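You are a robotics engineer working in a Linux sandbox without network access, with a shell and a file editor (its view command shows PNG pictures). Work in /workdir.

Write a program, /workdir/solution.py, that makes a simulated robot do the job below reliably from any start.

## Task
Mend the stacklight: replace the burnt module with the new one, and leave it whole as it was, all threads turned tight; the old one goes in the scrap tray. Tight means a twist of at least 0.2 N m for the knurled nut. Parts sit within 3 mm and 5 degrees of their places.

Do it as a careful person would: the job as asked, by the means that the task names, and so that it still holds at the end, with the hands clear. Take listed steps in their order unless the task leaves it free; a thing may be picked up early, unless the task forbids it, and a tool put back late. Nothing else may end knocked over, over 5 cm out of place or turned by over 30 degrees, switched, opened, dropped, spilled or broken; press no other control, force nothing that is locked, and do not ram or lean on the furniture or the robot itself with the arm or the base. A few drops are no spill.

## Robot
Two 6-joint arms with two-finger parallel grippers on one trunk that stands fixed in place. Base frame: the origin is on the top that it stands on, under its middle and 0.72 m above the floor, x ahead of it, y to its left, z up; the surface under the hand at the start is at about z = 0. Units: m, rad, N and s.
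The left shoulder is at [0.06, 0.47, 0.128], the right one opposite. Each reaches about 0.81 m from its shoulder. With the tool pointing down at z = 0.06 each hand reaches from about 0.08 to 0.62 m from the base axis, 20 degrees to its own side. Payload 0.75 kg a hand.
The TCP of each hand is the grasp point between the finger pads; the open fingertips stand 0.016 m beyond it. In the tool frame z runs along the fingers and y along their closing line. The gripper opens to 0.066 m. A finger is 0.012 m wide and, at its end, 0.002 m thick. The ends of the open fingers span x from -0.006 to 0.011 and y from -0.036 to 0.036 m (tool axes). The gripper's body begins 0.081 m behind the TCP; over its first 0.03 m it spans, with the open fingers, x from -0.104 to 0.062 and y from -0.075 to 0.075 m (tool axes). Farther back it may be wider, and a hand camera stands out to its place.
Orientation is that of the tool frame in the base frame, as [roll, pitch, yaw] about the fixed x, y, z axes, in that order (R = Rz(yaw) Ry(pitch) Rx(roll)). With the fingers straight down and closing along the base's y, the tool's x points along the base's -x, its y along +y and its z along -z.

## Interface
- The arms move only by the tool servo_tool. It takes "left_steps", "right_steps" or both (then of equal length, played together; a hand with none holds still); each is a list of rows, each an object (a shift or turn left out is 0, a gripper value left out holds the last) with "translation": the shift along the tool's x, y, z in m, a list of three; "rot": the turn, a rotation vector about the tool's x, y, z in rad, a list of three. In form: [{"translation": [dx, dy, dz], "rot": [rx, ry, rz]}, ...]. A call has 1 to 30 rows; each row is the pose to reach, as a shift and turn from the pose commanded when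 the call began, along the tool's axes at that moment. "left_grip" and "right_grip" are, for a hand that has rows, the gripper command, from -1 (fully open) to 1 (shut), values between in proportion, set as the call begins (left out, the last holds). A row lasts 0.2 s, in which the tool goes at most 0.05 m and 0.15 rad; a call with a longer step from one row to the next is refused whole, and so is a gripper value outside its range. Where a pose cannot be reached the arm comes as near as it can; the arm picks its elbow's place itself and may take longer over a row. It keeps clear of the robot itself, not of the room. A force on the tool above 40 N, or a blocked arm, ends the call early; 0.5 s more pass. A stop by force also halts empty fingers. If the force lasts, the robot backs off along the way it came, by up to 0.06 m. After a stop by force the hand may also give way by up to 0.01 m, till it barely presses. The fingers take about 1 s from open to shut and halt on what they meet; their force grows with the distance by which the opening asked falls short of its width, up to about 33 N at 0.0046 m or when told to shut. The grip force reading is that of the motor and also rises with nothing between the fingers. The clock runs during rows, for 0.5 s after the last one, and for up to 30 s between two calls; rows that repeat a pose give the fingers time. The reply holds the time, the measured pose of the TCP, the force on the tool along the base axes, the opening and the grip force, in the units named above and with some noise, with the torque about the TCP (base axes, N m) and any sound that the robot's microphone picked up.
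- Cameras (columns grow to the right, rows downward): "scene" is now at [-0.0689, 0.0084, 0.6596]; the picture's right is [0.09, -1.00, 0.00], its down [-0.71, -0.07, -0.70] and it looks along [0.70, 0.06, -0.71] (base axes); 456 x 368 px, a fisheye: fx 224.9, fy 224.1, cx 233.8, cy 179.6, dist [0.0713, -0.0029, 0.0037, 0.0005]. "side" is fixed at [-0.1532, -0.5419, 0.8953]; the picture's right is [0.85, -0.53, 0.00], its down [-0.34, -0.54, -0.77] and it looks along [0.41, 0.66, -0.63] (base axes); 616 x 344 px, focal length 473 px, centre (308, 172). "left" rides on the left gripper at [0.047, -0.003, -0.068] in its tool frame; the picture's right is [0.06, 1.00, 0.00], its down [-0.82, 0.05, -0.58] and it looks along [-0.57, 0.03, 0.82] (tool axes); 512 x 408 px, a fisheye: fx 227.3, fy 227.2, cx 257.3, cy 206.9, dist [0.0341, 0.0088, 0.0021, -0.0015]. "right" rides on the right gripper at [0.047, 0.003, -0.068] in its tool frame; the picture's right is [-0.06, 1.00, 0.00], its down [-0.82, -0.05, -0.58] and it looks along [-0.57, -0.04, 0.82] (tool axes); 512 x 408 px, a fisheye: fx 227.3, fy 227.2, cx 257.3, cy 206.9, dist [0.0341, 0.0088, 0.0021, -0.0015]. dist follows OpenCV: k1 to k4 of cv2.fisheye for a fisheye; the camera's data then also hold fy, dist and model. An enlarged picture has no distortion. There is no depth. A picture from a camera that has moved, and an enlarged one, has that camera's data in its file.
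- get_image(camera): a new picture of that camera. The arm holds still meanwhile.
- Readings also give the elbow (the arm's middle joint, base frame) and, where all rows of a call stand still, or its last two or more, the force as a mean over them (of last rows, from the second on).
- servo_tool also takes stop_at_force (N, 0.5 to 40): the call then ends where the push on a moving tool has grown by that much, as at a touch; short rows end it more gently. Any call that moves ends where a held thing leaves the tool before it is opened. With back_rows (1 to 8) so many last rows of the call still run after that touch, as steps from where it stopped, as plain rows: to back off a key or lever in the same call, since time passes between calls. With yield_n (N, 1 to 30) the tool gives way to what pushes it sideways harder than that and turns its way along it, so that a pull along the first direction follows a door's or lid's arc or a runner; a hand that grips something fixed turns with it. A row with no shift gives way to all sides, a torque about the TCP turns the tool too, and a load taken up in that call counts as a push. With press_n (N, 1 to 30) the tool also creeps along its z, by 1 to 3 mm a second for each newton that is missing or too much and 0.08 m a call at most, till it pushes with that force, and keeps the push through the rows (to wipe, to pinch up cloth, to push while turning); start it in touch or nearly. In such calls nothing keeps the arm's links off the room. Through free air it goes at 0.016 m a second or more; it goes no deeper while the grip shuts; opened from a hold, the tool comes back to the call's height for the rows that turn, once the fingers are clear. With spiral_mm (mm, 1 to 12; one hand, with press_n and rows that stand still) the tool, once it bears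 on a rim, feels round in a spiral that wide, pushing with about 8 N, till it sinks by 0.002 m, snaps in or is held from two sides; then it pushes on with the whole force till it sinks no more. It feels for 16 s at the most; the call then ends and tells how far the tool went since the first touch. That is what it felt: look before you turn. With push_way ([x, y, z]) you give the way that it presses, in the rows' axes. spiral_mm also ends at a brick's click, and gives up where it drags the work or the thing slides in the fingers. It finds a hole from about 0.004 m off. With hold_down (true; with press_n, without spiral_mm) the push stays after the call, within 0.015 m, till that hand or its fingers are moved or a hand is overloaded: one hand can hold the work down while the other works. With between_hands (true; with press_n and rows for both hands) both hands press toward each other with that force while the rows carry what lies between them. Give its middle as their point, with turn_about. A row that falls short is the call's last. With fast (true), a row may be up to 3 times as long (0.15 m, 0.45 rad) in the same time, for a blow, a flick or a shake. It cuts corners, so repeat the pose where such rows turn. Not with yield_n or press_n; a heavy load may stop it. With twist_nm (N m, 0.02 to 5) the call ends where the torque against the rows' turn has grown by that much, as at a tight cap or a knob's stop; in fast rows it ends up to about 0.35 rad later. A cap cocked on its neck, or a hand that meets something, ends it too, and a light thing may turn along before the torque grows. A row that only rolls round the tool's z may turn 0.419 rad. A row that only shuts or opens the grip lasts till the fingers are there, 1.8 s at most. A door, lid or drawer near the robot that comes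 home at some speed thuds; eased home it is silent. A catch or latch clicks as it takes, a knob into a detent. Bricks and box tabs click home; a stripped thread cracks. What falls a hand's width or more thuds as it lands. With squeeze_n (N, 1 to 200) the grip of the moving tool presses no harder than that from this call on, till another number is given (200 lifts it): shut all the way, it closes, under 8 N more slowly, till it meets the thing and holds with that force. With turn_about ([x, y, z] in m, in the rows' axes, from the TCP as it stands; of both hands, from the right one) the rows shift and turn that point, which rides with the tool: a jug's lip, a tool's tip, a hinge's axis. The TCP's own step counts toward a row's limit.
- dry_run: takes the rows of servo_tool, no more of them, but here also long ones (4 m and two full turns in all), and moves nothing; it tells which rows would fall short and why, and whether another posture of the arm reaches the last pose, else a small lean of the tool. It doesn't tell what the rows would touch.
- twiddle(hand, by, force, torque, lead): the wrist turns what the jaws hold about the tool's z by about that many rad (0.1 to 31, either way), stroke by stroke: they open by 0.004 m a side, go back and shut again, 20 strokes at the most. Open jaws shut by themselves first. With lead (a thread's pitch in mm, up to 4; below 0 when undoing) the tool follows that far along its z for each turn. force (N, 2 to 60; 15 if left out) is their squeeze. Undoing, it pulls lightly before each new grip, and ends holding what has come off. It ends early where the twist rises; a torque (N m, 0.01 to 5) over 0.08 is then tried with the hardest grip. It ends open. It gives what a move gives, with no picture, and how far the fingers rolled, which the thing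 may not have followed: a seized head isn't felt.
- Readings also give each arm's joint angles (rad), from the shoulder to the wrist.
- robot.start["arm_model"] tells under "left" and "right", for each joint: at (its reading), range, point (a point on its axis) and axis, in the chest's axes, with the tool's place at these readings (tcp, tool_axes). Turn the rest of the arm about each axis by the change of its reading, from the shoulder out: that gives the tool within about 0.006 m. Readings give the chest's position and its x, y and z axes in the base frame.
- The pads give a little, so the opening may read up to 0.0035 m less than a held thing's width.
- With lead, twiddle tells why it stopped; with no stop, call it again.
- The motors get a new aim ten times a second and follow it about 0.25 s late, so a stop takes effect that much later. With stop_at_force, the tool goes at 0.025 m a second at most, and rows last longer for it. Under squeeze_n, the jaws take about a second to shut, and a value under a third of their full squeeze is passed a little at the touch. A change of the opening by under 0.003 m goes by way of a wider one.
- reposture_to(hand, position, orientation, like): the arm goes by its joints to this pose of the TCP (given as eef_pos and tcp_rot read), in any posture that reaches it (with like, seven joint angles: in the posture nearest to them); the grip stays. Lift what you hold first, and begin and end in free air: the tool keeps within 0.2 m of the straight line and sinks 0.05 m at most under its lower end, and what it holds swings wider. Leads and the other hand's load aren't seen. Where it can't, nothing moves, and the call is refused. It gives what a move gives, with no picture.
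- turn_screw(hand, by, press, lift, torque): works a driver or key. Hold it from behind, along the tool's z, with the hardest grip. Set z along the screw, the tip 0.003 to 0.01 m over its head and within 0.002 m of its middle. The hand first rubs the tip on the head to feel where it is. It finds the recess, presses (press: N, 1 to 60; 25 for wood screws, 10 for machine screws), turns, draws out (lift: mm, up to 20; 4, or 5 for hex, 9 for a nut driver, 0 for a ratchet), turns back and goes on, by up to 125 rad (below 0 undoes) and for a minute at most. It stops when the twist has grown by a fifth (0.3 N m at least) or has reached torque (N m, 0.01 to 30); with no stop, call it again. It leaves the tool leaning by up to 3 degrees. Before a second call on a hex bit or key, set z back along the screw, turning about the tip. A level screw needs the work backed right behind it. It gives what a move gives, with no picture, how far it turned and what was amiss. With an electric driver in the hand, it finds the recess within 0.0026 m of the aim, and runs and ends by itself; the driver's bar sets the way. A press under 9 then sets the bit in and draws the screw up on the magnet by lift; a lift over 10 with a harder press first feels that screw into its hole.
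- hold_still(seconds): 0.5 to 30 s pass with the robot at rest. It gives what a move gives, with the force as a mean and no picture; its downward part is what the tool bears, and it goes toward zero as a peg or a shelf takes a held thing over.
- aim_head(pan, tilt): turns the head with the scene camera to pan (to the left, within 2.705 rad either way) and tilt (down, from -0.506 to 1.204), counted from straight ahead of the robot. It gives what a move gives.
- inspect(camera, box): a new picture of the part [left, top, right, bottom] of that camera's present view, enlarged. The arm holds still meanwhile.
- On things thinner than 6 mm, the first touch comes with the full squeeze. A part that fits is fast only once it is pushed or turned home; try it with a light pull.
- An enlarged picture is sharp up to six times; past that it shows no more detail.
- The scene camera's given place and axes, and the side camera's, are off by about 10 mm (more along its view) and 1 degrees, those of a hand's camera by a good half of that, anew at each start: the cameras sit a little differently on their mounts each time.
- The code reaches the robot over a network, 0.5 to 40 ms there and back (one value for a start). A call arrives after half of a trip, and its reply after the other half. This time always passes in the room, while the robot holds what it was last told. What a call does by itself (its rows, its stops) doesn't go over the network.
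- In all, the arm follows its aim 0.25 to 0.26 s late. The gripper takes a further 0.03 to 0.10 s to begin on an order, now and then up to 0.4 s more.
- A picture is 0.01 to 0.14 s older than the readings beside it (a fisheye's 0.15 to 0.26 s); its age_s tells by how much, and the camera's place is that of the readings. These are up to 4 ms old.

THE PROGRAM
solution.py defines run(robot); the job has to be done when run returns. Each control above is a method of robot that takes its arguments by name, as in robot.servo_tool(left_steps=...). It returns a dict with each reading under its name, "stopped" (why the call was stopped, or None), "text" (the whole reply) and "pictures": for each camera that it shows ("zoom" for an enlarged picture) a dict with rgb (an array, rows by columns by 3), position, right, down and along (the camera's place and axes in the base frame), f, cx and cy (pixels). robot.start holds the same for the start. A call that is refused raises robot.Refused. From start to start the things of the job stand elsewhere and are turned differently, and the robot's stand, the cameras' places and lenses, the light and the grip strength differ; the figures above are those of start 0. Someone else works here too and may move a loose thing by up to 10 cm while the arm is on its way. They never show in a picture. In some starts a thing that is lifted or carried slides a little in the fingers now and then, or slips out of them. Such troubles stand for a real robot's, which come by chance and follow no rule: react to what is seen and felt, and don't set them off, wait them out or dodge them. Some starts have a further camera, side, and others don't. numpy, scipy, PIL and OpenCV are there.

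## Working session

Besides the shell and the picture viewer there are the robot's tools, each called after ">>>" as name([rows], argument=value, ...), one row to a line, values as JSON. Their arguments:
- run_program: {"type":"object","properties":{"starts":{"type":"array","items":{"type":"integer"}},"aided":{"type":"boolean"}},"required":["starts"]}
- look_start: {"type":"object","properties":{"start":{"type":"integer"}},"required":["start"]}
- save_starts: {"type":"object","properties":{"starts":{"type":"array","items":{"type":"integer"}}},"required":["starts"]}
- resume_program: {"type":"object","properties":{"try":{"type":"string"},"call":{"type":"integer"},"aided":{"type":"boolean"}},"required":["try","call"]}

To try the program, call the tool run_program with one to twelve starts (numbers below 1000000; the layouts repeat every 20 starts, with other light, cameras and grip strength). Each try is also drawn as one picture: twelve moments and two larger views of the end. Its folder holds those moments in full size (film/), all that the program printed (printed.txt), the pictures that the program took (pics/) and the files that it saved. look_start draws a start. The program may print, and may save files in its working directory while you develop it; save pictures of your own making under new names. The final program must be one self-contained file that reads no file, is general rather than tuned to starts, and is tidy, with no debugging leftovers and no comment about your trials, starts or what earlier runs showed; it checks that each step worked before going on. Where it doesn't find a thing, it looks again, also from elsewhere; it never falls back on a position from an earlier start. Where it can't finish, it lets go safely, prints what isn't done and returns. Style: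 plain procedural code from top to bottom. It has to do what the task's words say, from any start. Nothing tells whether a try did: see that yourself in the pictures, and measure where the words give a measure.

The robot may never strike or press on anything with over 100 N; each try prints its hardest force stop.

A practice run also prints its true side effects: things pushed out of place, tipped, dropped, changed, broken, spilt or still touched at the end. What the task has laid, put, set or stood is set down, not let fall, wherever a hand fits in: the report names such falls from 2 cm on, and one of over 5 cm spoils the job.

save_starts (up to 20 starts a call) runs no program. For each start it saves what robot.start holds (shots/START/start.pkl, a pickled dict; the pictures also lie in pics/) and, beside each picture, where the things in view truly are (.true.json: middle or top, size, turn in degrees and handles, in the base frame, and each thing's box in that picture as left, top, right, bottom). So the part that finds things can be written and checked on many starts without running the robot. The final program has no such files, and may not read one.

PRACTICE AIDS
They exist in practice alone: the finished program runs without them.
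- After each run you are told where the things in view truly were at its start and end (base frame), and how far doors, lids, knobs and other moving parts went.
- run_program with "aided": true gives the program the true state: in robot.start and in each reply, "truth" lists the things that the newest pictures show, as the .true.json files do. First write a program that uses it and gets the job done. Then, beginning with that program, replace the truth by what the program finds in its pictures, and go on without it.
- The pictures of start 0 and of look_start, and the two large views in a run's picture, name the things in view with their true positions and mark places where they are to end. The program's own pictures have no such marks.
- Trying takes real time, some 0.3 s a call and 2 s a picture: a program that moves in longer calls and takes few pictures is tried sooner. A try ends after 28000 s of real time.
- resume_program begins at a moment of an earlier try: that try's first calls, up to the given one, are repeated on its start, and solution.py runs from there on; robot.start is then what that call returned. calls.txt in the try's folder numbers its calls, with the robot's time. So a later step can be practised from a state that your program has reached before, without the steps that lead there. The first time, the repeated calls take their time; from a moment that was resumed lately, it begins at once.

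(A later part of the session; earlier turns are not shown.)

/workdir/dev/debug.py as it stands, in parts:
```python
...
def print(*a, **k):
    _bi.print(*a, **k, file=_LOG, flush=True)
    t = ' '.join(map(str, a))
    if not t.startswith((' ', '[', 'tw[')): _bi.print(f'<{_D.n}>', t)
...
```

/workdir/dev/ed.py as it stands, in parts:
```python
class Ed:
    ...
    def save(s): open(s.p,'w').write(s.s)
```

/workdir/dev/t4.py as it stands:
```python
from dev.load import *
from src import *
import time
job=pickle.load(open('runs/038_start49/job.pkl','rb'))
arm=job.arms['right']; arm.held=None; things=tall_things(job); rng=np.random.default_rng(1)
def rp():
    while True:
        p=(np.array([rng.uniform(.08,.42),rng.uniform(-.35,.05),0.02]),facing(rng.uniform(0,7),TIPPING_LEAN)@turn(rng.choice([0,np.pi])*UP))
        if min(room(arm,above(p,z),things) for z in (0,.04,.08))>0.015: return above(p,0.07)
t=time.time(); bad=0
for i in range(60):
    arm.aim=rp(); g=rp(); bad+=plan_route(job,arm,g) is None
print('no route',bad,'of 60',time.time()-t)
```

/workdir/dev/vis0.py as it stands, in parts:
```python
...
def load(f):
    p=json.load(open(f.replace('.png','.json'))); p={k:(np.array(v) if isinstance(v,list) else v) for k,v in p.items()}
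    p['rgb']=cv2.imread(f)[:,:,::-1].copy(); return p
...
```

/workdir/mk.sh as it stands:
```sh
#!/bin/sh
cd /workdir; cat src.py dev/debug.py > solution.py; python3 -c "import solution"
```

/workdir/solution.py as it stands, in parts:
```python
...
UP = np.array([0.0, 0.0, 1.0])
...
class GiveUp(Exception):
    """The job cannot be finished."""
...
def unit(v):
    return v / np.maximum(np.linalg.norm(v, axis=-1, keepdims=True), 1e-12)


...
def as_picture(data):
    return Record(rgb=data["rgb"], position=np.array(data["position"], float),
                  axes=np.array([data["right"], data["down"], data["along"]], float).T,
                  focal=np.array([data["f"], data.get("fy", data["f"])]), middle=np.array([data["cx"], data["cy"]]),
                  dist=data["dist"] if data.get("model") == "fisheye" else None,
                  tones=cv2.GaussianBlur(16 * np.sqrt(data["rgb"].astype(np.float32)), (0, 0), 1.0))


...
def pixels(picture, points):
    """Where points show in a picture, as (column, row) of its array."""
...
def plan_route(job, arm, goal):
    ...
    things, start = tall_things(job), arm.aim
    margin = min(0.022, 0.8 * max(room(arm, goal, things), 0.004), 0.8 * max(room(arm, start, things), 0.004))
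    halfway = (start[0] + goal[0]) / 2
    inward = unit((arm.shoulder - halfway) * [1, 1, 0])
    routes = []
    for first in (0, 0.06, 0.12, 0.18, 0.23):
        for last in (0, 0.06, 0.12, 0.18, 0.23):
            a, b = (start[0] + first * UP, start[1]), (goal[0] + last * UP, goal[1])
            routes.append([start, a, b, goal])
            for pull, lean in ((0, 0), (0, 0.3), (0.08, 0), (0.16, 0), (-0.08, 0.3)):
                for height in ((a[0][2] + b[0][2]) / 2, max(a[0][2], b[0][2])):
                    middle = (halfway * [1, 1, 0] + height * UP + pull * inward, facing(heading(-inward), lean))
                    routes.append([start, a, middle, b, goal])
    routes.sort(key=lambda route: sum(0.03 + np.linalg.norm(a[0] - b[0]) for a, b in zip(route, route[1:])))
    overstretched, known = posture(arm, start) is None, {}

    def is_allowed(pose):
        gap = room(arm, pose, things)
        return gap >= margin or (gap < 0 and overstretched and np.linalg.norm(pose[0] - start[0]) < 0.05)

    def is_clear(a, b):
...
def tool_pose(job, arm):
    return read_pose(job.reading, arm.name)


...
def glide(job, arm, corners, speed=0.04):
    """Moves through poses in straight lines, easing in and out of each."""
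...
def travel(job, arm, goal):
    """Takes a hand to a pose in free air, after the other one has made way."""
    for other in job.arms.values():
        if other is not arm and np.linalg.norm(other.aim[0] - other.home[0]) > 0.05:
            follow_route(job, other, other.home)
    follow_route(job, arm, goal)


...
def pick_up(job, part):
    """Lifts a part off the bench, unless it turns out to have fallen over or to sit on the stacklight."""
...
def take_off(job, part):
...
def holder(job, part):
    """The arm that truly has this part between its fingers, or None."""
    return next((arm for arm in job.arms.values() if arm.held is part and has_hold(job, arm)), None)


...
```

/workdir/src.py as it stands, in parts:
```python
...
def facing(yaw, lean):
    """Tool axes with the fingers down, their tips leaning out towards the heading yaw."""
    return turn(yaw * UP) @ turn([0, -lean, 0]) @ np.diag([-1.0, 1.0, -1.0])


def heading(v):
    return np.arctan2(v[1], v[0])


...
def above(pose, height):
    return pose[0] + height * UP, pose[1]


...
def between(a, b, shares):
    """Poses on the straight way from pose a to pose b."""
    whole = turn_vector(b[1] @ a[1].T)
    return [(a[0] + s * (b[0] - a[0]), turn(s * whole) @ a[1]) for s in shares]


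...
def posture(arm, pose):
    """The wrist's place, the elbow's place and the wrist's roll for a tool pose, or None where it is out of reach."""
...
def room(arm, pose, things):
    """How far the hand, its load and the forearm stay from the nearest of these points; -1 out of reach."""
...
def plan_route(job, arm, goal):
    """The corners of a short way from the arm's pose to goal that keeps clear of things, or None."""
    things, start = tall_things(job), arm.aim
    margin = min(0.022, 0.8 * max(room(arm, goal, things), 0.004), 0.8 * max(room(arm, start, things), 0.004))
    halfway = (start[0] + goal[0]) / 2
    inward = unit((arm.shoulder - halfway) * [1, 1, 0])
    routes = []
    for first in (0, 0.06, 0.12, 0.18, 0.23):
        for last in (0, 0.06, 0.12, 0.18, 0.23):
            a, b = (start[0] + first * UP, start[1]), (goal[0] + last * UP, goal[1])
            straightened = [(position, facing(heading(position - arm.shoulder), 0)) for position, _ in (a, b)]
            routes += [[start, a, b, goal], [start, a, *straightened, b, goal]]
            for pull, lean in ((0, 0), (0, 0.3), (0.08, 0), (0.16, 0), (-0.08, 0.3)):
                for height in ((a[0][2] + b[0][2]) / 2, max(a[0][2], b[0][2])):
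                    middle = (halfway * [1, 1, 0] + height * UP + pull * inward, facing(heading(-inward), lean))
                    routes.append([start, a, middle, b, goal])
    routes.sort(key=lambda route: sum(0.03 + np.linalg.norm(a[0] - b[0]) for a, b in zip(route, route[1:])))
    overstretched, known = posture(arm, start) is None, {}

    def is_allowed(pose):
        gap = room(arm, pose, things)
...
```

```bash
cd /workdir && cat >> dev/t4.py <<'E'
np.set_printoptions(precision=3,suppress=True,linewidth=200)
rng=np.random.default_rng(1)
for i in range(60):
    arm.aim=rp(); g=rp()
    if plan_route(job,arm,g) is None:
        for name,P in (('start',arm.aim),('goal',g)):
            print(name,P[0],P[1][:,2],'roll %.2f'%posture(arm,P).roll)
            for z in (0,.06,.12,.18):
                a=above(P,z); n=(a[0],facing(heading(a[0]-arm.shoulder),0))
                print('   ',z,np.array([room(arm,q,things) for q in between(a,n,np.linspace(0,1,12))]), np.array([getattr(posture(arm,q),'roll',9) for q in between(a,n,np.linspace(0,1,6))]))
E
python3 -m dev.t4
```

```text
no route 2 of 60 9.845725536346436
start [ 0.131 -0.157  0.09 ] [ 0.588 -0.012 -0.809] roll 1.06
    0 [0.041 0.02  0.    0.    0.011 0.017 0.024 0.026 0.023 0.021 0.028 0.05 ] [ 1.063  0.853  0.642  0.428  0.214 -0.   ]
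    0.06 [0.041 0.02  0.    0.    0.011 0.017 0.024 0.026 0.023 0.021 0.028 0.05 ] [ 1.196  0.957  0.719  0.48   0.24  -0.   ]
    0.12 [0.041 0.02  0.    0.    0.011 0.017 0.024 0.026 0.023 0.021 0.028 0.05 ] [ 1.317  1.055  0.793  0.528  0.264 -0.   ]
    0.18 [0.041 0.02  0.    0.    0.011 0.017 0.024 0.026 0.023 0.021 0.028 0.05 ] [ 1.433  1.152  0.868  0.579  0.288 -0.   ]
goal [ 0.28 -0.34  0.09] [ 0.001 -0.588 -0.809] roll -2.56
    0 [0.086 0.082 0.083 0.085 0.081 0.076 0.069 0.068 0.074 0.081 0.083 0.088] [-2.558 -2.168 -1.725 -1.202 -0.605 -0.   ]
    0.06 [0.1   0.1   0.098 0.091 0.088 0.087 0.09  0.097 0.1   0.1   0.1   0.1  ] [-2.478 -2.078 -1.634 -1.127 -0.565  0.   ]
    0.12 [0.1 0.1 0.1 0.1 0.1 0.1 0.1 0.1 0.1 0.1 0.1 0.1] [-2.397 -1.993 -1.554 -1.065 -0.532  0.   ]
    0.18 [0.1 0.1 0.1 0.1 0.1 0.1 0.1 0.1 0.1 0.1 0.1 0.1] [-2.307 -1.905 -1.476 -1.007 -0.503 -0.   ]
start [ 0.158 -0.041  0.09 ] [ 0.13  -0.573 -0.809] roll -2.76
    0 [0.03  0.013 0.    0.    0.008 0.016 0.016 0.008 0.    0.014 0.027 0.036] [-2.757 -2.264 -1.777 -1.251 -0.652  0.   ]
    0.06 [-1.     0.013  0.     0.     0.008  0.016  0.016  0.008  0.     0.014  0.034  0.049] [ 9.    -2.205 -1.718 -1.199 -0.62   0.   ]
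    0.12 [-1.    -1.    -1.     0.     0.008  0.016  0.016  0.008  0.     0.014  0.034  0.049] [ 9.     9.    -1.645 -1.142 -0.587  0.   ]
    0.18 [-1.    -1.    -1.    -1.    -1.     0.016  0.016  0.008  0.     0.014  0.034  0.049] [ 9.     9.     9.    -1.07  -0.549  0.   ]
goal [ 0.374 -0.291  0.09 ] [ 0.569 -0.146 -0.809] roll 1.53
    0 [0.087 0.1   0.09  0.077 0.085 0.1   0.1   0.097 0.093 0.1   0.1   0.1  ] [ 1.528  1.199  0.897  0.601  0.302 -0.   ]
    0.06 [0.1   0.1   0.095 0.09  0.1   0.1   0.1   0.1   0.1   0.1   0.1   0.1  ] [ 1.727  1.342  0.999  0.667  0.334 -0.   ]
    0.12 [0.1 0.1 0.1 0.1 0.1 0.1 0.1 0.1 0.1 0.1 0.1 0.1] [ 1.876  1.46   1.088  0.727  0.365 -0.   ]
    0.18 [0.1 0.1 0.1 0.1 0.1 0.1 0.1 0.1 0.1 0.1 0.1 0.1] [ 1.996  1.566  1.174  0.788  0.396 -0.   ]
```

```bash
cd /workdir && python3 - <<'E'
from dev.ed import Ed
e=Ed()
e.sub('''            straightened = [(position, facing(heading(position - arm.shoulder), 0)) for position, _ in (a, b)]
            routes += [[start, a, b, goal], [start, a, *straightened, b, goal]]
''','''            routes.append([start, a, b, goal])
            for spot in (a[0], b[0], halfway * [1, 1, 0] + [0.08, 0, max(a[0][2], b[0][2])]):
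                turning = [(spot, axes) for axes in (a[1], facing(heading(spot - arm.shoulder), 0), b[1])]
                routes.append([start, a, *turning, b, goal])
''')
e.save()
E
sed -i 's/range(60)/range(200)/; /^np.set_print/,$d' dev/t4.py; python3 -m dev.t4; grep -n "def plan_route" -A42 src.py
```

```text
no route 3 of 60 26.92164182662964
542:def plan_route(job, arm, goal):
543-    """The corners of a short way from the arm's pose to goal that keeps clear of things, or None."""
544-    things, start = tall_things(job), arm.aim
545-    margin = min(0.022, 0.8 * max(room(arm, goal, things), 0.004), 0.8 * max(room(arm, start, things), 0.004))
546-    halfway = (start[0] + goal[0]) / 2
547-    inward = unit((arm.shoulder - halfway) * [1, 1, 0])
548-    routes = []
549-    for first in (0, 0.06, 0.12, 0.18, 0.23):
550-        for last in (0, 0.06, 0.12, 0.18, 0.23):
551-            a, b = (start[0] + first * UP, start[1]), (goal[0] + last * UP, goal[1])
552-            routes.append([start, a, b, goal])
553-            for spot in (a[0], b[0], halfway * [1, 1, 0] + [0.08, 0, max(a[0][2], b[0][2])]):
554-                turning = [(spot, axes) for axes in (a[1], facing(heading(spot - arm.shoulder), 0), b[1])]
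555-                routes.append([start, a, *turning, b, goal])
556-            for pull, lean in ((0, 0), (0, 0.3), (0.08, 0), (0.16, 0), (-0.08, 0.3)):
557-                for height in ((a[0][2] + b[0][2]) / 2, max(a[0][2], b[0][2])):
558-                    middle = (halfway * [1, 1, 0] + height * UP + pull * inward, facing(heading(-inward), lean))
559-                    routes.append([start, a, middle, b, goal])
560-    routes.sort(key=lambda route: sum(0.03 + np.linalg.norm(a[0] - b[0]) for a, b in zip(route, route[1:])))
561-    overstretched, known = posture(arm, start) is None, {}
562-
563-    def is_allowed(pose):
564-        gap = room(arm, pose, things)
565-        return gap >= margin or (gap < 0 and overstretched and np.linalg.norm(pose[0] - start[0]) < 0.05)
566-
567-    def is_clear(a, b):
568-        key = b"".join(array.tobytes() for array in (*a, *b))
569-        if key not in known:
570-            count = steps_between(a, b, 0.015, 0.1)
571-            known[key] = all(is_allowed(pose) for pose in between(a, b, np.arange(count, 0, -1) / count))
572-        return known[key]
573-
574-    for route in routes:
575-        legs = [(a, b) for a, b in zip(route, route[1:]) if np.linalg.norm(a[0] - b[0]) + abs(a[1] - b[1]).sum() > 0]
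576-        if all(is_clear(a, b) for a, b in legs):
577-            return [b for _, b in legs]
578-    return None
579-
580-
581-# ---------------------------------------------------------------- moving
582-
583-def read_pose(reading, hand):
584-    return np.array(reading[hand + "_eef_pos"]), Rotation.from_euler("xyz", reading[hand + "_tcp_rot"]).as_matrix()
```

```bash
cd /workdir && ./mk.sh && python3 - <<'E'
import pickle,cv2,numpy as np
fits=pickle.load(open('runs/031_start36/dbg.pkl','rb'))[0]
rows=[]
for name in ('cover','buzzer','red module','burnt module','new module'):
    fs=[f for f in fits if f['tag']==name]
    pick=[fs[0],fs[min(3,len(fs)-1)],fs[-1]]
    rows.append(np.vstack([cv2.resize(cv2.imdecode(f['png'],1)[...,::-1],(256,256)) for f in pick]))
cv2.imwrite('dev/m.png',np.hstack(rows))
E
```

```text
(no output)
```

View /workdir/dev/m.png

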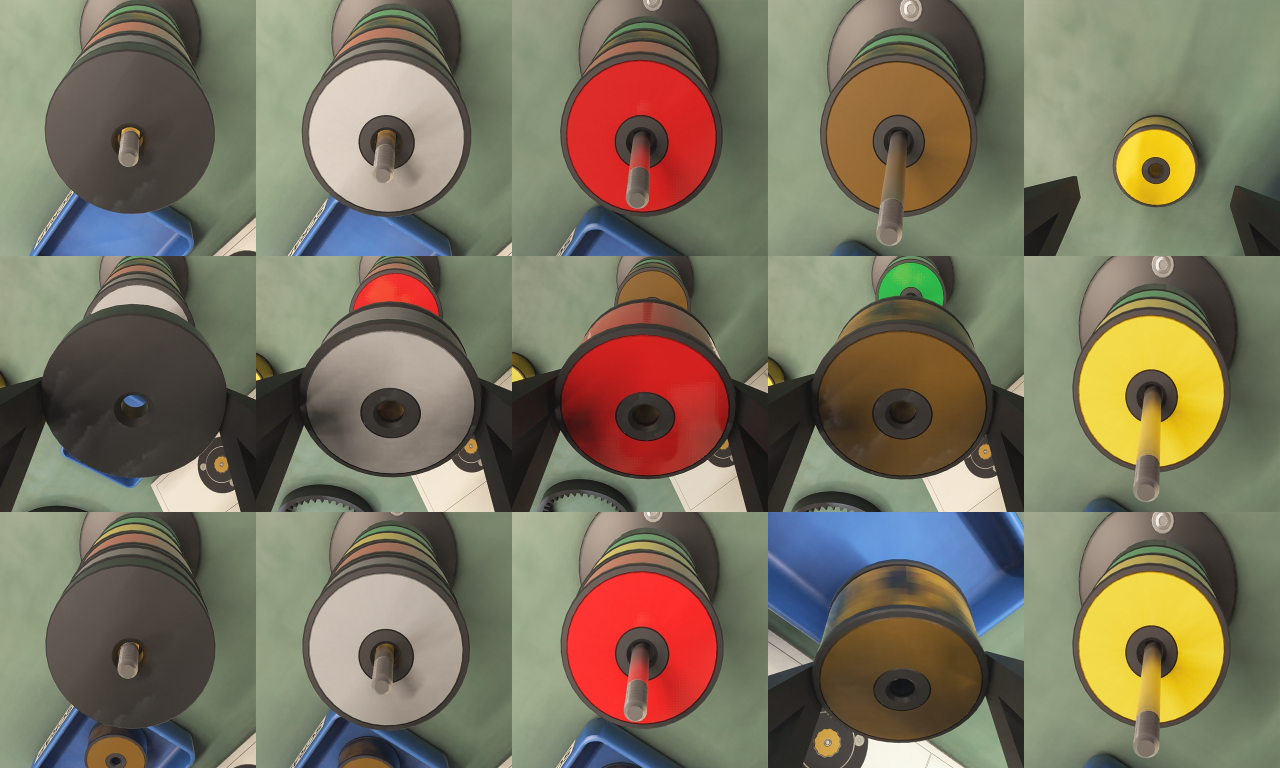

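```bash
cd /workdir && grep -l "look \(new\|red\|burnt\) module.*tilt 1[78][0-9] " runs/*/log.txt; grep -l "look \(cover\|buzzer\).*tilt 1[78][0-9] " runs/*/log.txt; grep -h "look new module" runs/038*/log.txt | grep -o "tilt [0-9]* err" | sort | uniq -c; python3 - <<'E'
import json,glob
t=json.load(open(glob.glob('shots/0/pics/*scene*.true.json')[0]))
things=t if isinstance(t,list) else t.get('things',t)
for x in things:
    if 'module' in x['name'] or 'cover' in x['name']: print(x)
E
```

```text
     22 tilt 0 err
      6 tilt 1 err
     11 tilt 90 err
{'name': 'green module', 'centre': [0.266, 0.14, 0.086], 'size': [0.054, 0.054, 0.032], 'yaw': -90.0, 'tilt': 0, 'foot_top_z': [0.07, 0.102], 'box': [190, 232, 209, 244]}
{'name': 'new module', 'centre': [0.15, 0.075, 0.016], 'size': [0.054, 0.054, 0.032], 'yaw': 59.0, 'tilt': 0, 'foot_top_z': [0.0, 0.032], 'box': [207, 270, 227, 291]}
{'name': 'red module', 'centre': [0.266, 0.14, 0.15], 'size': [0.054, 0.054, 0.032], 'yaw': -90.0, 'tilt': 0, 'foot_top_z': [0.134, 0.166], 'box': [187, 220, 206, 233]}
{'name': 'buzzer module', 'centre': [0.266, 0.14, 0.177], 'size': [0.054, 0.054, 0.022], 'yaw': -90.0, 'tilt': 0, 'foot_top_z': [0.166, 0.188], 'box': [185, 213, 205, 226]}
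{'name': 'stacklight cover', 'centre': [0.266, 0.14, 0.193], 'size': [0.054, 0.054, 0.011], 'yaw': -90.0, 'tilt': 0, 'foot_top_z': [0.188, 0.199], 'box': [183, 203, 204, 221]}
{'name': 'burnt module', 'centre': [0.266, 0.14, 0.118], 'size': [0.054, 0.054, 0.032], 'yaw': -90.0, 'tilt': 0, 'foot_top_z': [0.102, 0.134], 'box': [189, 226, 208, 239]}
```

```bash
cd /workdir && python3 - <<'E'
import pickle,cv2,numpy as np,glob
ims=[]
for r in sorted(glob.glob('runs/038*')):
    fits=pickle.load(open(r+'/dbg.pkl','rb'))[0]
    fs=[f for f in fits if f['tag']=='new module']
    ly=[i for i,f in enumerate(fs) if f['truth']['tilt']==90]
    if ly:
        for i in [ly[0]-1]+ly[:3]+[ly[-1]+2]:
            ims.append(cv2.resize(cv2.imdecode(fs[i]['png'],1)[...,::-1],(240,240)))
cv2.imwrite('dev/m.png',np.vstack([np.hstack(ims[i:i+5]) for i in range(0,len(ims),5)]))
E
```

```text
(no output)
```

View /workdir/dev/m.png

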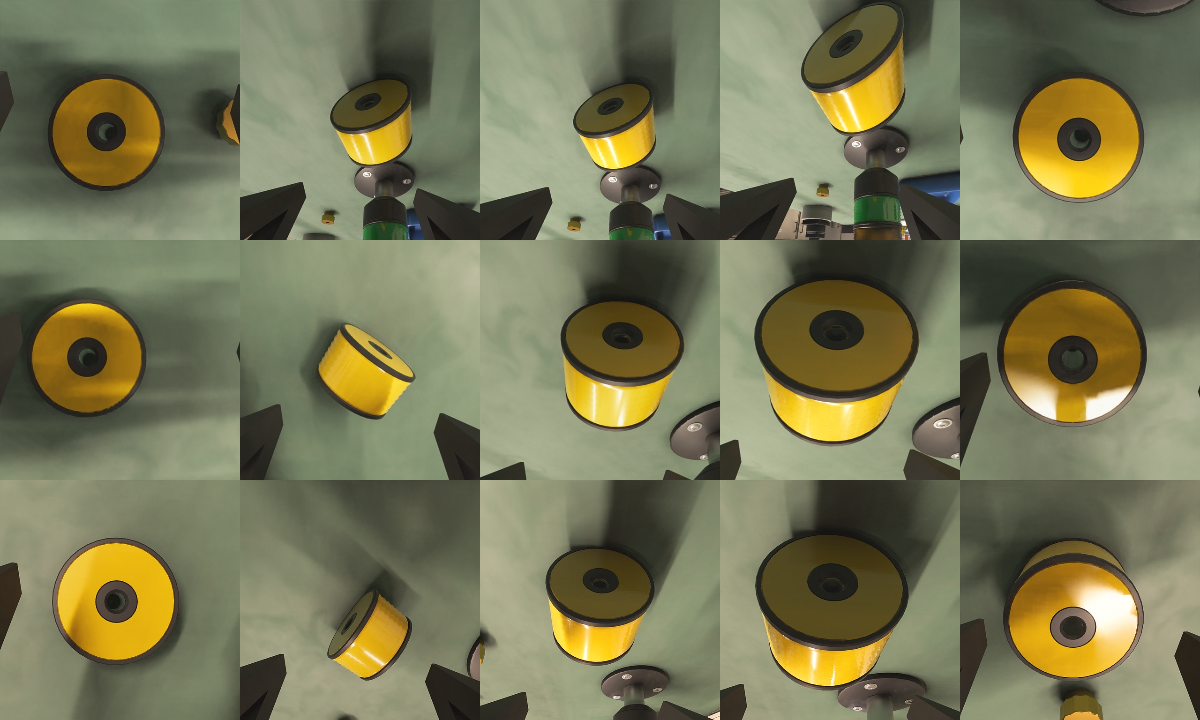

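```bash
cd /workdir && cat > dev/under.py <<'E'

def show(job, part):
    arm = holder(job, part); travel(job, arm, arm.home); back = tool_pose(job, arm)
    z = unit(np.array([-0.1, -0.9, 0.4])); x = unit(np.cross(np.cross(z, -UP), z))
    for sign in (-1, 1):
        A = np.c_[sign * x, np.cross(z, sign * x), z]; p = np.array([0.2, 0.16, 0.46])
        try:
            job.reading = job.robot.reposture_to(hand=arm.name, position=p.tolist(), orientation=Rotation.from_matrix(A).as_euler('xyz').tolist()); break
        except job.robot.Refused as r: print('refused', str(r)[:200])
    job.robot.aim_head(pan=0.55, tilt=0.6)
    pic = as_picture(job.robot.get_image(camera='scene')['pictures']['scene']); u, v = pixels(pic, p)
    rgb = job.robot.inspect(camera='scene', box=[int(u - 40), int(v - 40), int(u + 40), int(v + 40)])['pictures']['zoom']['rgb']
    cv2.imwrite('under_%s.png' % part.name.split()[0], rgb[..., ::-1])
    job.robot.aim_head(pan=float(0.6 * heading(job.foot)), tilt=1.05)
    job.reading = job.robot.reposture_to(hand=arm.name, position=back[0].tolist(), orientation=Rotation.from_matrix(back[1]).as_euler('xyz').tolist(), like=JOINTS)
    arm.aim = back
_bring0 = bring
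def bring(job, part, goal):
    global JOINTS
    JOINTS = job.robot.start['left_joint angles']
    if part.name == 'nut':
        new = job.parts['new module']; pick_up(job, new); show(job, new); _bring0(job, new, 'bench')
    elif part.name in ('cover', 'buzzer'):
        take_off(job, part); show(job, part)
    else: raise GiveUp('test over')
    _bring0(job, part, goal)
E
./mk.sh; cat dev/under.py >> solution.py; python3 -c "import solution"
```

```text
(no output)
```

>>> run_program(starts=[0], aided=true)

```text
start 0: the program ran to its end; ended at 41 s after 30 calls; force stops 0; side effects: none; picture: runs/039_start0/film.png
truly, at the start (base frame, m): green module middle [0.266, 0.14, 0.086], turned -90.0 degrees; new module middle [0.15, 0.075, 0.016], turned 59.0 degrees; red module middle [0.266, 0.14, 0.15], turned -90.0 degrees; buzzer module middle [0.266, 0.14, 0.177], turned -90.0 degrees; stacklight cover middle [0.266, 0.14, 0.193], turned -90.0 degrees; knurled nut middle [0.266, 0.14, 0.21], turned -90.0 degrees; burnt module middle [0.266, 0.14, 0.118], turned -90.0 degrees; scrap tray top [0.341, -0.015, 0.004], turned -90.0 degrees; thumb nut middle [0.216, -0.43, 0.011], turned -90.0 degrees; flanged bush middle [0.241, -0.348, 0.018], turned -90.0 degrees; flanged bush middle [0.241, -0.292, 0.018], turned -90.0 degrees; ring gear middle [0.386, -0.27, 0.012], turned -90.0 degrees; gear set leaflet middle [0.615, -0.49, 0.133], turned -90.0 degrees; flanged bush middle [0.241, -0.236, 0.018], turned -90.0 degrees; flanged bush middle [0.241, -0.18, 0.018], turned -90.0 degrees; stacklight leaflet middle [0.559, 0.063, 0.133], turned -90.0 degrees
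truly, at the end (base frame, m): green module middle [0.266, 0.14, 0.086], turned -90.0 degrees; new module middle [0.162, 0.023, 0.016], turned 52.0 degrees; red module middle [0.266, 0.14, 0.15], turned -90.0 degrees; buzzer module middle [0.266, 0.14, 0.177], turned -90.0 degrees; stacklight cover middle [0.266, 0.14, 0.193], turned -90.0 degrees; knurled nut middle [0.266, 0.14, 0.21], turned -90.0 degrees; burnt module middle [0.266, 0.14, 0.118], turned -90.0 degrees; scrap tray top [0.341, -0.015, 0.004], turned -90.0 degrees; socket middle [0.016, 0.08, 0.014], turned -96.0 degrees; scrap tray middle [0.341, -0.015, 0.018], turned -90.0 degrees; flanged bush middle [0.241, -0.18, 0.018], turned -90.0 degrees; flanged bush middle [0.241, -0.236, 0.018], turned -90.0 degrees; thumb nut middle [0.216, -0.43, 0.011], turned -90.0 degrees; flanged bush middle [0.241, -0.348, 0.018], turned -90.0 degrees; flanged bush middle [0.241, -0.292, 0.018], turned -90.0 degrees; ring gear middle [0.386, -0.27, 0.012], turned -90.0 degrees
<30> Traceback (most recent call last):
  File "solution.py", line 1754, in run
    _run0(_Rob(robot))
    ~~~~~^^^^^^^^^^^^^
  File "solution.py", line 1661, in run
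    bring(job, parts[steps[0][0]], steps[0][1])
    ~~~~~^^^^^^^^^^^^^^^^^^^^^^^^^^^^^^^^^^^^^^
  File "solution.py", line 1782, in bring
    new = job.parts['new module']; pick_up(job, new); show(job, new); _bring0(job, new, 'bench')
                                   ~~~~~~~^^^^^^^^^^
  File "solution.py", line 1740, in g
    r = f(job, *a, **k)
  File "solution.py", line 1218, in pick_up
    reach_around(job, arm, part, axes, 0.03)
    ~~~~~~~~~~~~^^^^^^^^^^^^^^^^^^^^^^^^^^^^
  File "solution.py", line 1007, in reach_around
    raise Setback(f"the {part.name} is no longer under the hand")
<run_path>.Setback: the new module is no longer under the hand

<30> END t 40.9 calls 30
```

```bash
cd /workdir && python3 - <<'E'
from dev.ed import Ed
e=Ed('/workdir/dev/under.py')
e.sub("pick_up(job, new); show","_bring0(job, new, 'hand'); show")
e.save()
E
./mk.sh; cat dev/under.py >> solution.py; python3 -c "import solution"
```

```text
(no output)
```

>>> run_program(starts=[0], aided=true)

```text
start 0: the program ran to its end; ended at 258 s after 220 calls; force stops 0; side effects: none; picture: runs/040_start0/film.png
truly, at the start (base frame, m): green module middle [0.266, 0.14, 0.086], turned -90.0 degrees; new module middle [0.15, 0.075, 0.016], turned 59.0 degrees; red module middle [0.266, 0.14, 0.15], turned -90.0 degrees; buzzer module middle [0.266, 0.14, 0.177], turned -90.0 degrees; stacklight cover middle [0.266, 0.14, 0.193], turned -90.0 degrees; knurled nut middle [0.266, 0.14, 0.21], turned -90.0 degrees; burnt module middle [0.266, 0.14, 0.118], turned -90.0 degrees; scrap tray top [0.341, -0.015, 0.004], turned -90.0 degrees; thumb nut middle [0.216, -0.43, 0.011], turned -90.0 degrees; flanged bush middle [0.241, -0.348, 0.018], turned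 -90.0 degrees; flanged bush middle [0.241, -0.292, 0.018], turned -90.0 degrees; ring gear middle [0.386, -0.27, 0.012], turned -90.0 degrees; gear set leaflet middle [0.615, -0.49, 0.133], turned -90.0 degrees; flanged bush middle [0.241, -0.236, 0.018], turned -90.0 degrees; flanged bush middle [0.241, -0.18, 0.018], turned -90.0 degrees; stacklight leaflet middle [0.559, 0.063, 0.133], turned -90.0 degrees
truly, at the end (base frame, m): green module middle [0.266, 0.14, 0.086], turned -90.0 degrees; new module middle [0.293, 0.3, 0.016], turned 174.0 degrees; red module middle [0.266, 0.14, 0.15], turned -90.0 degrees; buzzer module middle [0.323, 0.414, 0.011], turned -47.0 degrees; stacklight cover middle [0.161, 0.28, 0.006], turned -92.0 degrees; knurled nut middle [0.105, 0.188, 0.011], turned 130.0 degrees; burnt module middle [0.266, 0.14, 0.118], turned -90.0 degrees; scrap tray top [0.341, -0.015, 0.004], turned -90.0 degrees; thumb nut middle [0.216, -0.43, 0.011], turned -90.0 degrees; flanged bush middle [0.241, -0.348, 0.018], turned -90.0 degrees; flanged bush middle [0.241, -0.292, 0.018], turned -90.0 degrees; ring gear middle [0.386, -0.27, 0.012], turned -90.0 degrees; gear set leaflet middle [0.615, -0.49, 0.133], turned -90.0 degrees; flanged bush middle [0.241, -0.236, 0.018], turned -90.0 degrees; flanged bush middle [0.241, -0.18, 0.018], turned -90.0 degrees
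<41> refused it found no way there; nothing moved
<42> refused it found no way there; nothing moved
<157> refused it found no way there; nothing moved
<158> refused it found no way there; nothing moved
<199> refused it found no way there; nothing moved
<200> refused it found no way there; nothing moved
<219> Stopped: test over. Not done: take the red module off; put the burnt module in the scrap tray; put the new module on; put the red module on; put the buzzer on; put the cover on; screw the nut tight.
<220> END t 258.5 calls 220
```

```bash
cd /workdir && python3 - <<'E'
from dev.ed import Ed
e=Ed('/workdir/dev/under.py')
e.rep('def show','_bring0 = bring','''def show(job, part):
    arm = holder(job, part); travel(job, arm, arm.home); other = job.arms['right']
    p = np.array([0.3, 0.08, 0.38])
    glide(job, arm, [(np.array([0.3, 0.3, 0.38]), facing(-0.6, 0.3)), (p, facing(-1.0, 1.4))])
    glide(job, other, [(np.array([0.3, -0.3, 0.38]), facing(0.6, 0.3)), (np.array([0.31, -0.12, 0.38]), facing(0.95, 1.3))])
    job.robot.hold_still(seconds=0.6)
    pic = as_picture(job.robot.get_image(camera='right')['pictures']['right']); u, v = pixels(pic, p)
    rgb = job.robot.inspect(camera='right', box=[int(u - 60), int(v - 60), int(u + 60), int(v + 60)])['pictures']['zoom']['rgb']
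    cv2.imwrite('under_%s.png' % part.name.split()[0], rgb[..., ::-1])
    glide(job, other, [(np.array([0.3, -0.3, 0.38]), facing(0.6, 0.3)), other.home])
    glide(job, arm, [(np.array([0.3, 0.3, 0.38]), facing(-0.6, 0.3)), arm.home])
''')
e.save()
E
./mk.sh; cat dev/under.py >> solution.py; python3 -c "import solution"
```

```text
(no output)
```

>>> run_program(starts=[0], aided=true)

```text
start 0: the program ran to its end; ended at 315 s after 221 calls; force stops 0; side effects: none; picture: runs/041_start0/film.png
truly, at the start (base frame, m): green module middle [0.266, 0.14, 0.086], turned -90.0 degrees; new module middle [0.15, 0.075, 0.016], turned 59.0 degrees; red module middle [0.266, 0.14, 0.15], turned -90.0 degrees; buzzer module middle [0.266, 0.14, 0.177], turned -90.0 degrees; stacklight cover middle [0.266, 0.14, 0.193], turned -90.0 degrees; knurled nut middle [0.266, 0.14, 0.21], turned -90.0 degrees; burnt module middle [0.266, 0.14, 0.118], turned -90.0 degrees; scrap tray top [0.341, -0.015, 0.004], turned -90.0 degrees; thumb nut middle [0.216, -0.43, 0.011], turned -90.0 degrees; flanged bush middle [0.241, -0.348, 0.018], turned -90.0 degrees; flanged bush middle [0.241, -0.292, 0.018], turned -90.0 degrees; ring gear middle [0.386, -0.27, 0.012], turned -90.0 degrees; gear set leaflet middle [0.615, -0.49, 0.133], turned -90.0 degrees; flanged bush middle [0.241, -0.236, 0.018], turned -90.0 degrees; flanged bush middle [0.241, -0.18, 0.018], turned -90.0 degrees; stacklight leaflet middle [0.559, 0.063, 0.133], turned -90.0 degrees
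truly, at the end (base frame, m): green module middle [0.266, 0.14, 0.086], turned -90.0 degrees; new module middle [0.109, 0.205, 0.016], turned 130.0 degrees; red module middle [0.266, 0.14, 0.15], turned -90.0 degrees; buzzer module middle [0.191, 0.298, 0.011], turned -83.0 degrees; stacklight cover middle [0.344, 0.27, 0.006], turned -76.0 degrees; knurled nut middle [0.278, 0.309, 0.011], turned 175.0 degrees; burnt module middle [0.266, 0.14, 0.118], turned -90.0 degrees; scrap tray top [0.341, -0.015, 0.004], turned -90.0 degrees; thumb nut middle [0.216, -0.43, 0.011], turned -90.0 degrees; flanged bush middle [0.241, -0.348, 0.018], turned -90.0 degrees; flanged bush middle [0.241, -0.292, 0.018], turned -90.0 degrees; ring gear middle [0.386, -0.27, 0.012], turned -90.0 degrees; gear set leaflet middle [0.615, -0.49, 0.133], turned -90.0 degrees; flanged bush middle [0.241, -0.236, 0.018], turned -90.0 degrees; flanged bush middle [0.241, -0.18, 0.018], turned -90.0 degrees
<218> Stopped: test over. Not done: take the red module off; put the burnt module in the scrap tray; put the new module on; put the red module on; put the buzzer on; put the cover on; screw the nut tight.
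<221> END t 314.8 calls 221
```

```bash
cd /workdir && python3 - <<'E'
import cv2,glob,numpy as np
fs=sorted(glob.glob('runs/041_start0/under_*.png')); print(fs)
cv2.imwrite('dev/m.png',np.hstack([cv2.resize(cv2.imread(f),(420,420)) for f in fs]))
E
```

```text
['runs/041_start0/under_buzzer.png', 'runs/041_start0/under_cover.png', 'runs/041_start0/under_new.png']
```

View /workdir/dev/m.png

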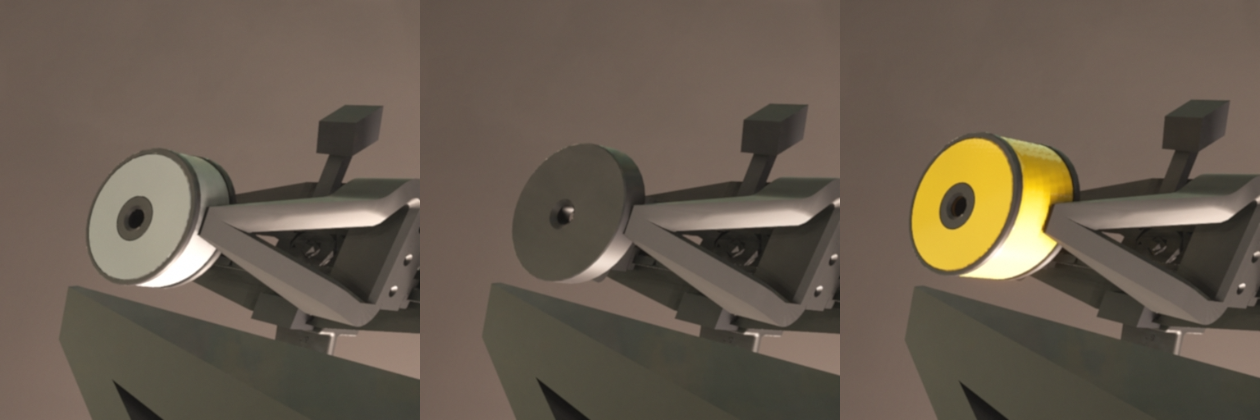

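```bash
cd /workdir && ./mk.sh && cp src.py dev/src_v042.py
```

```text
(no output)
```

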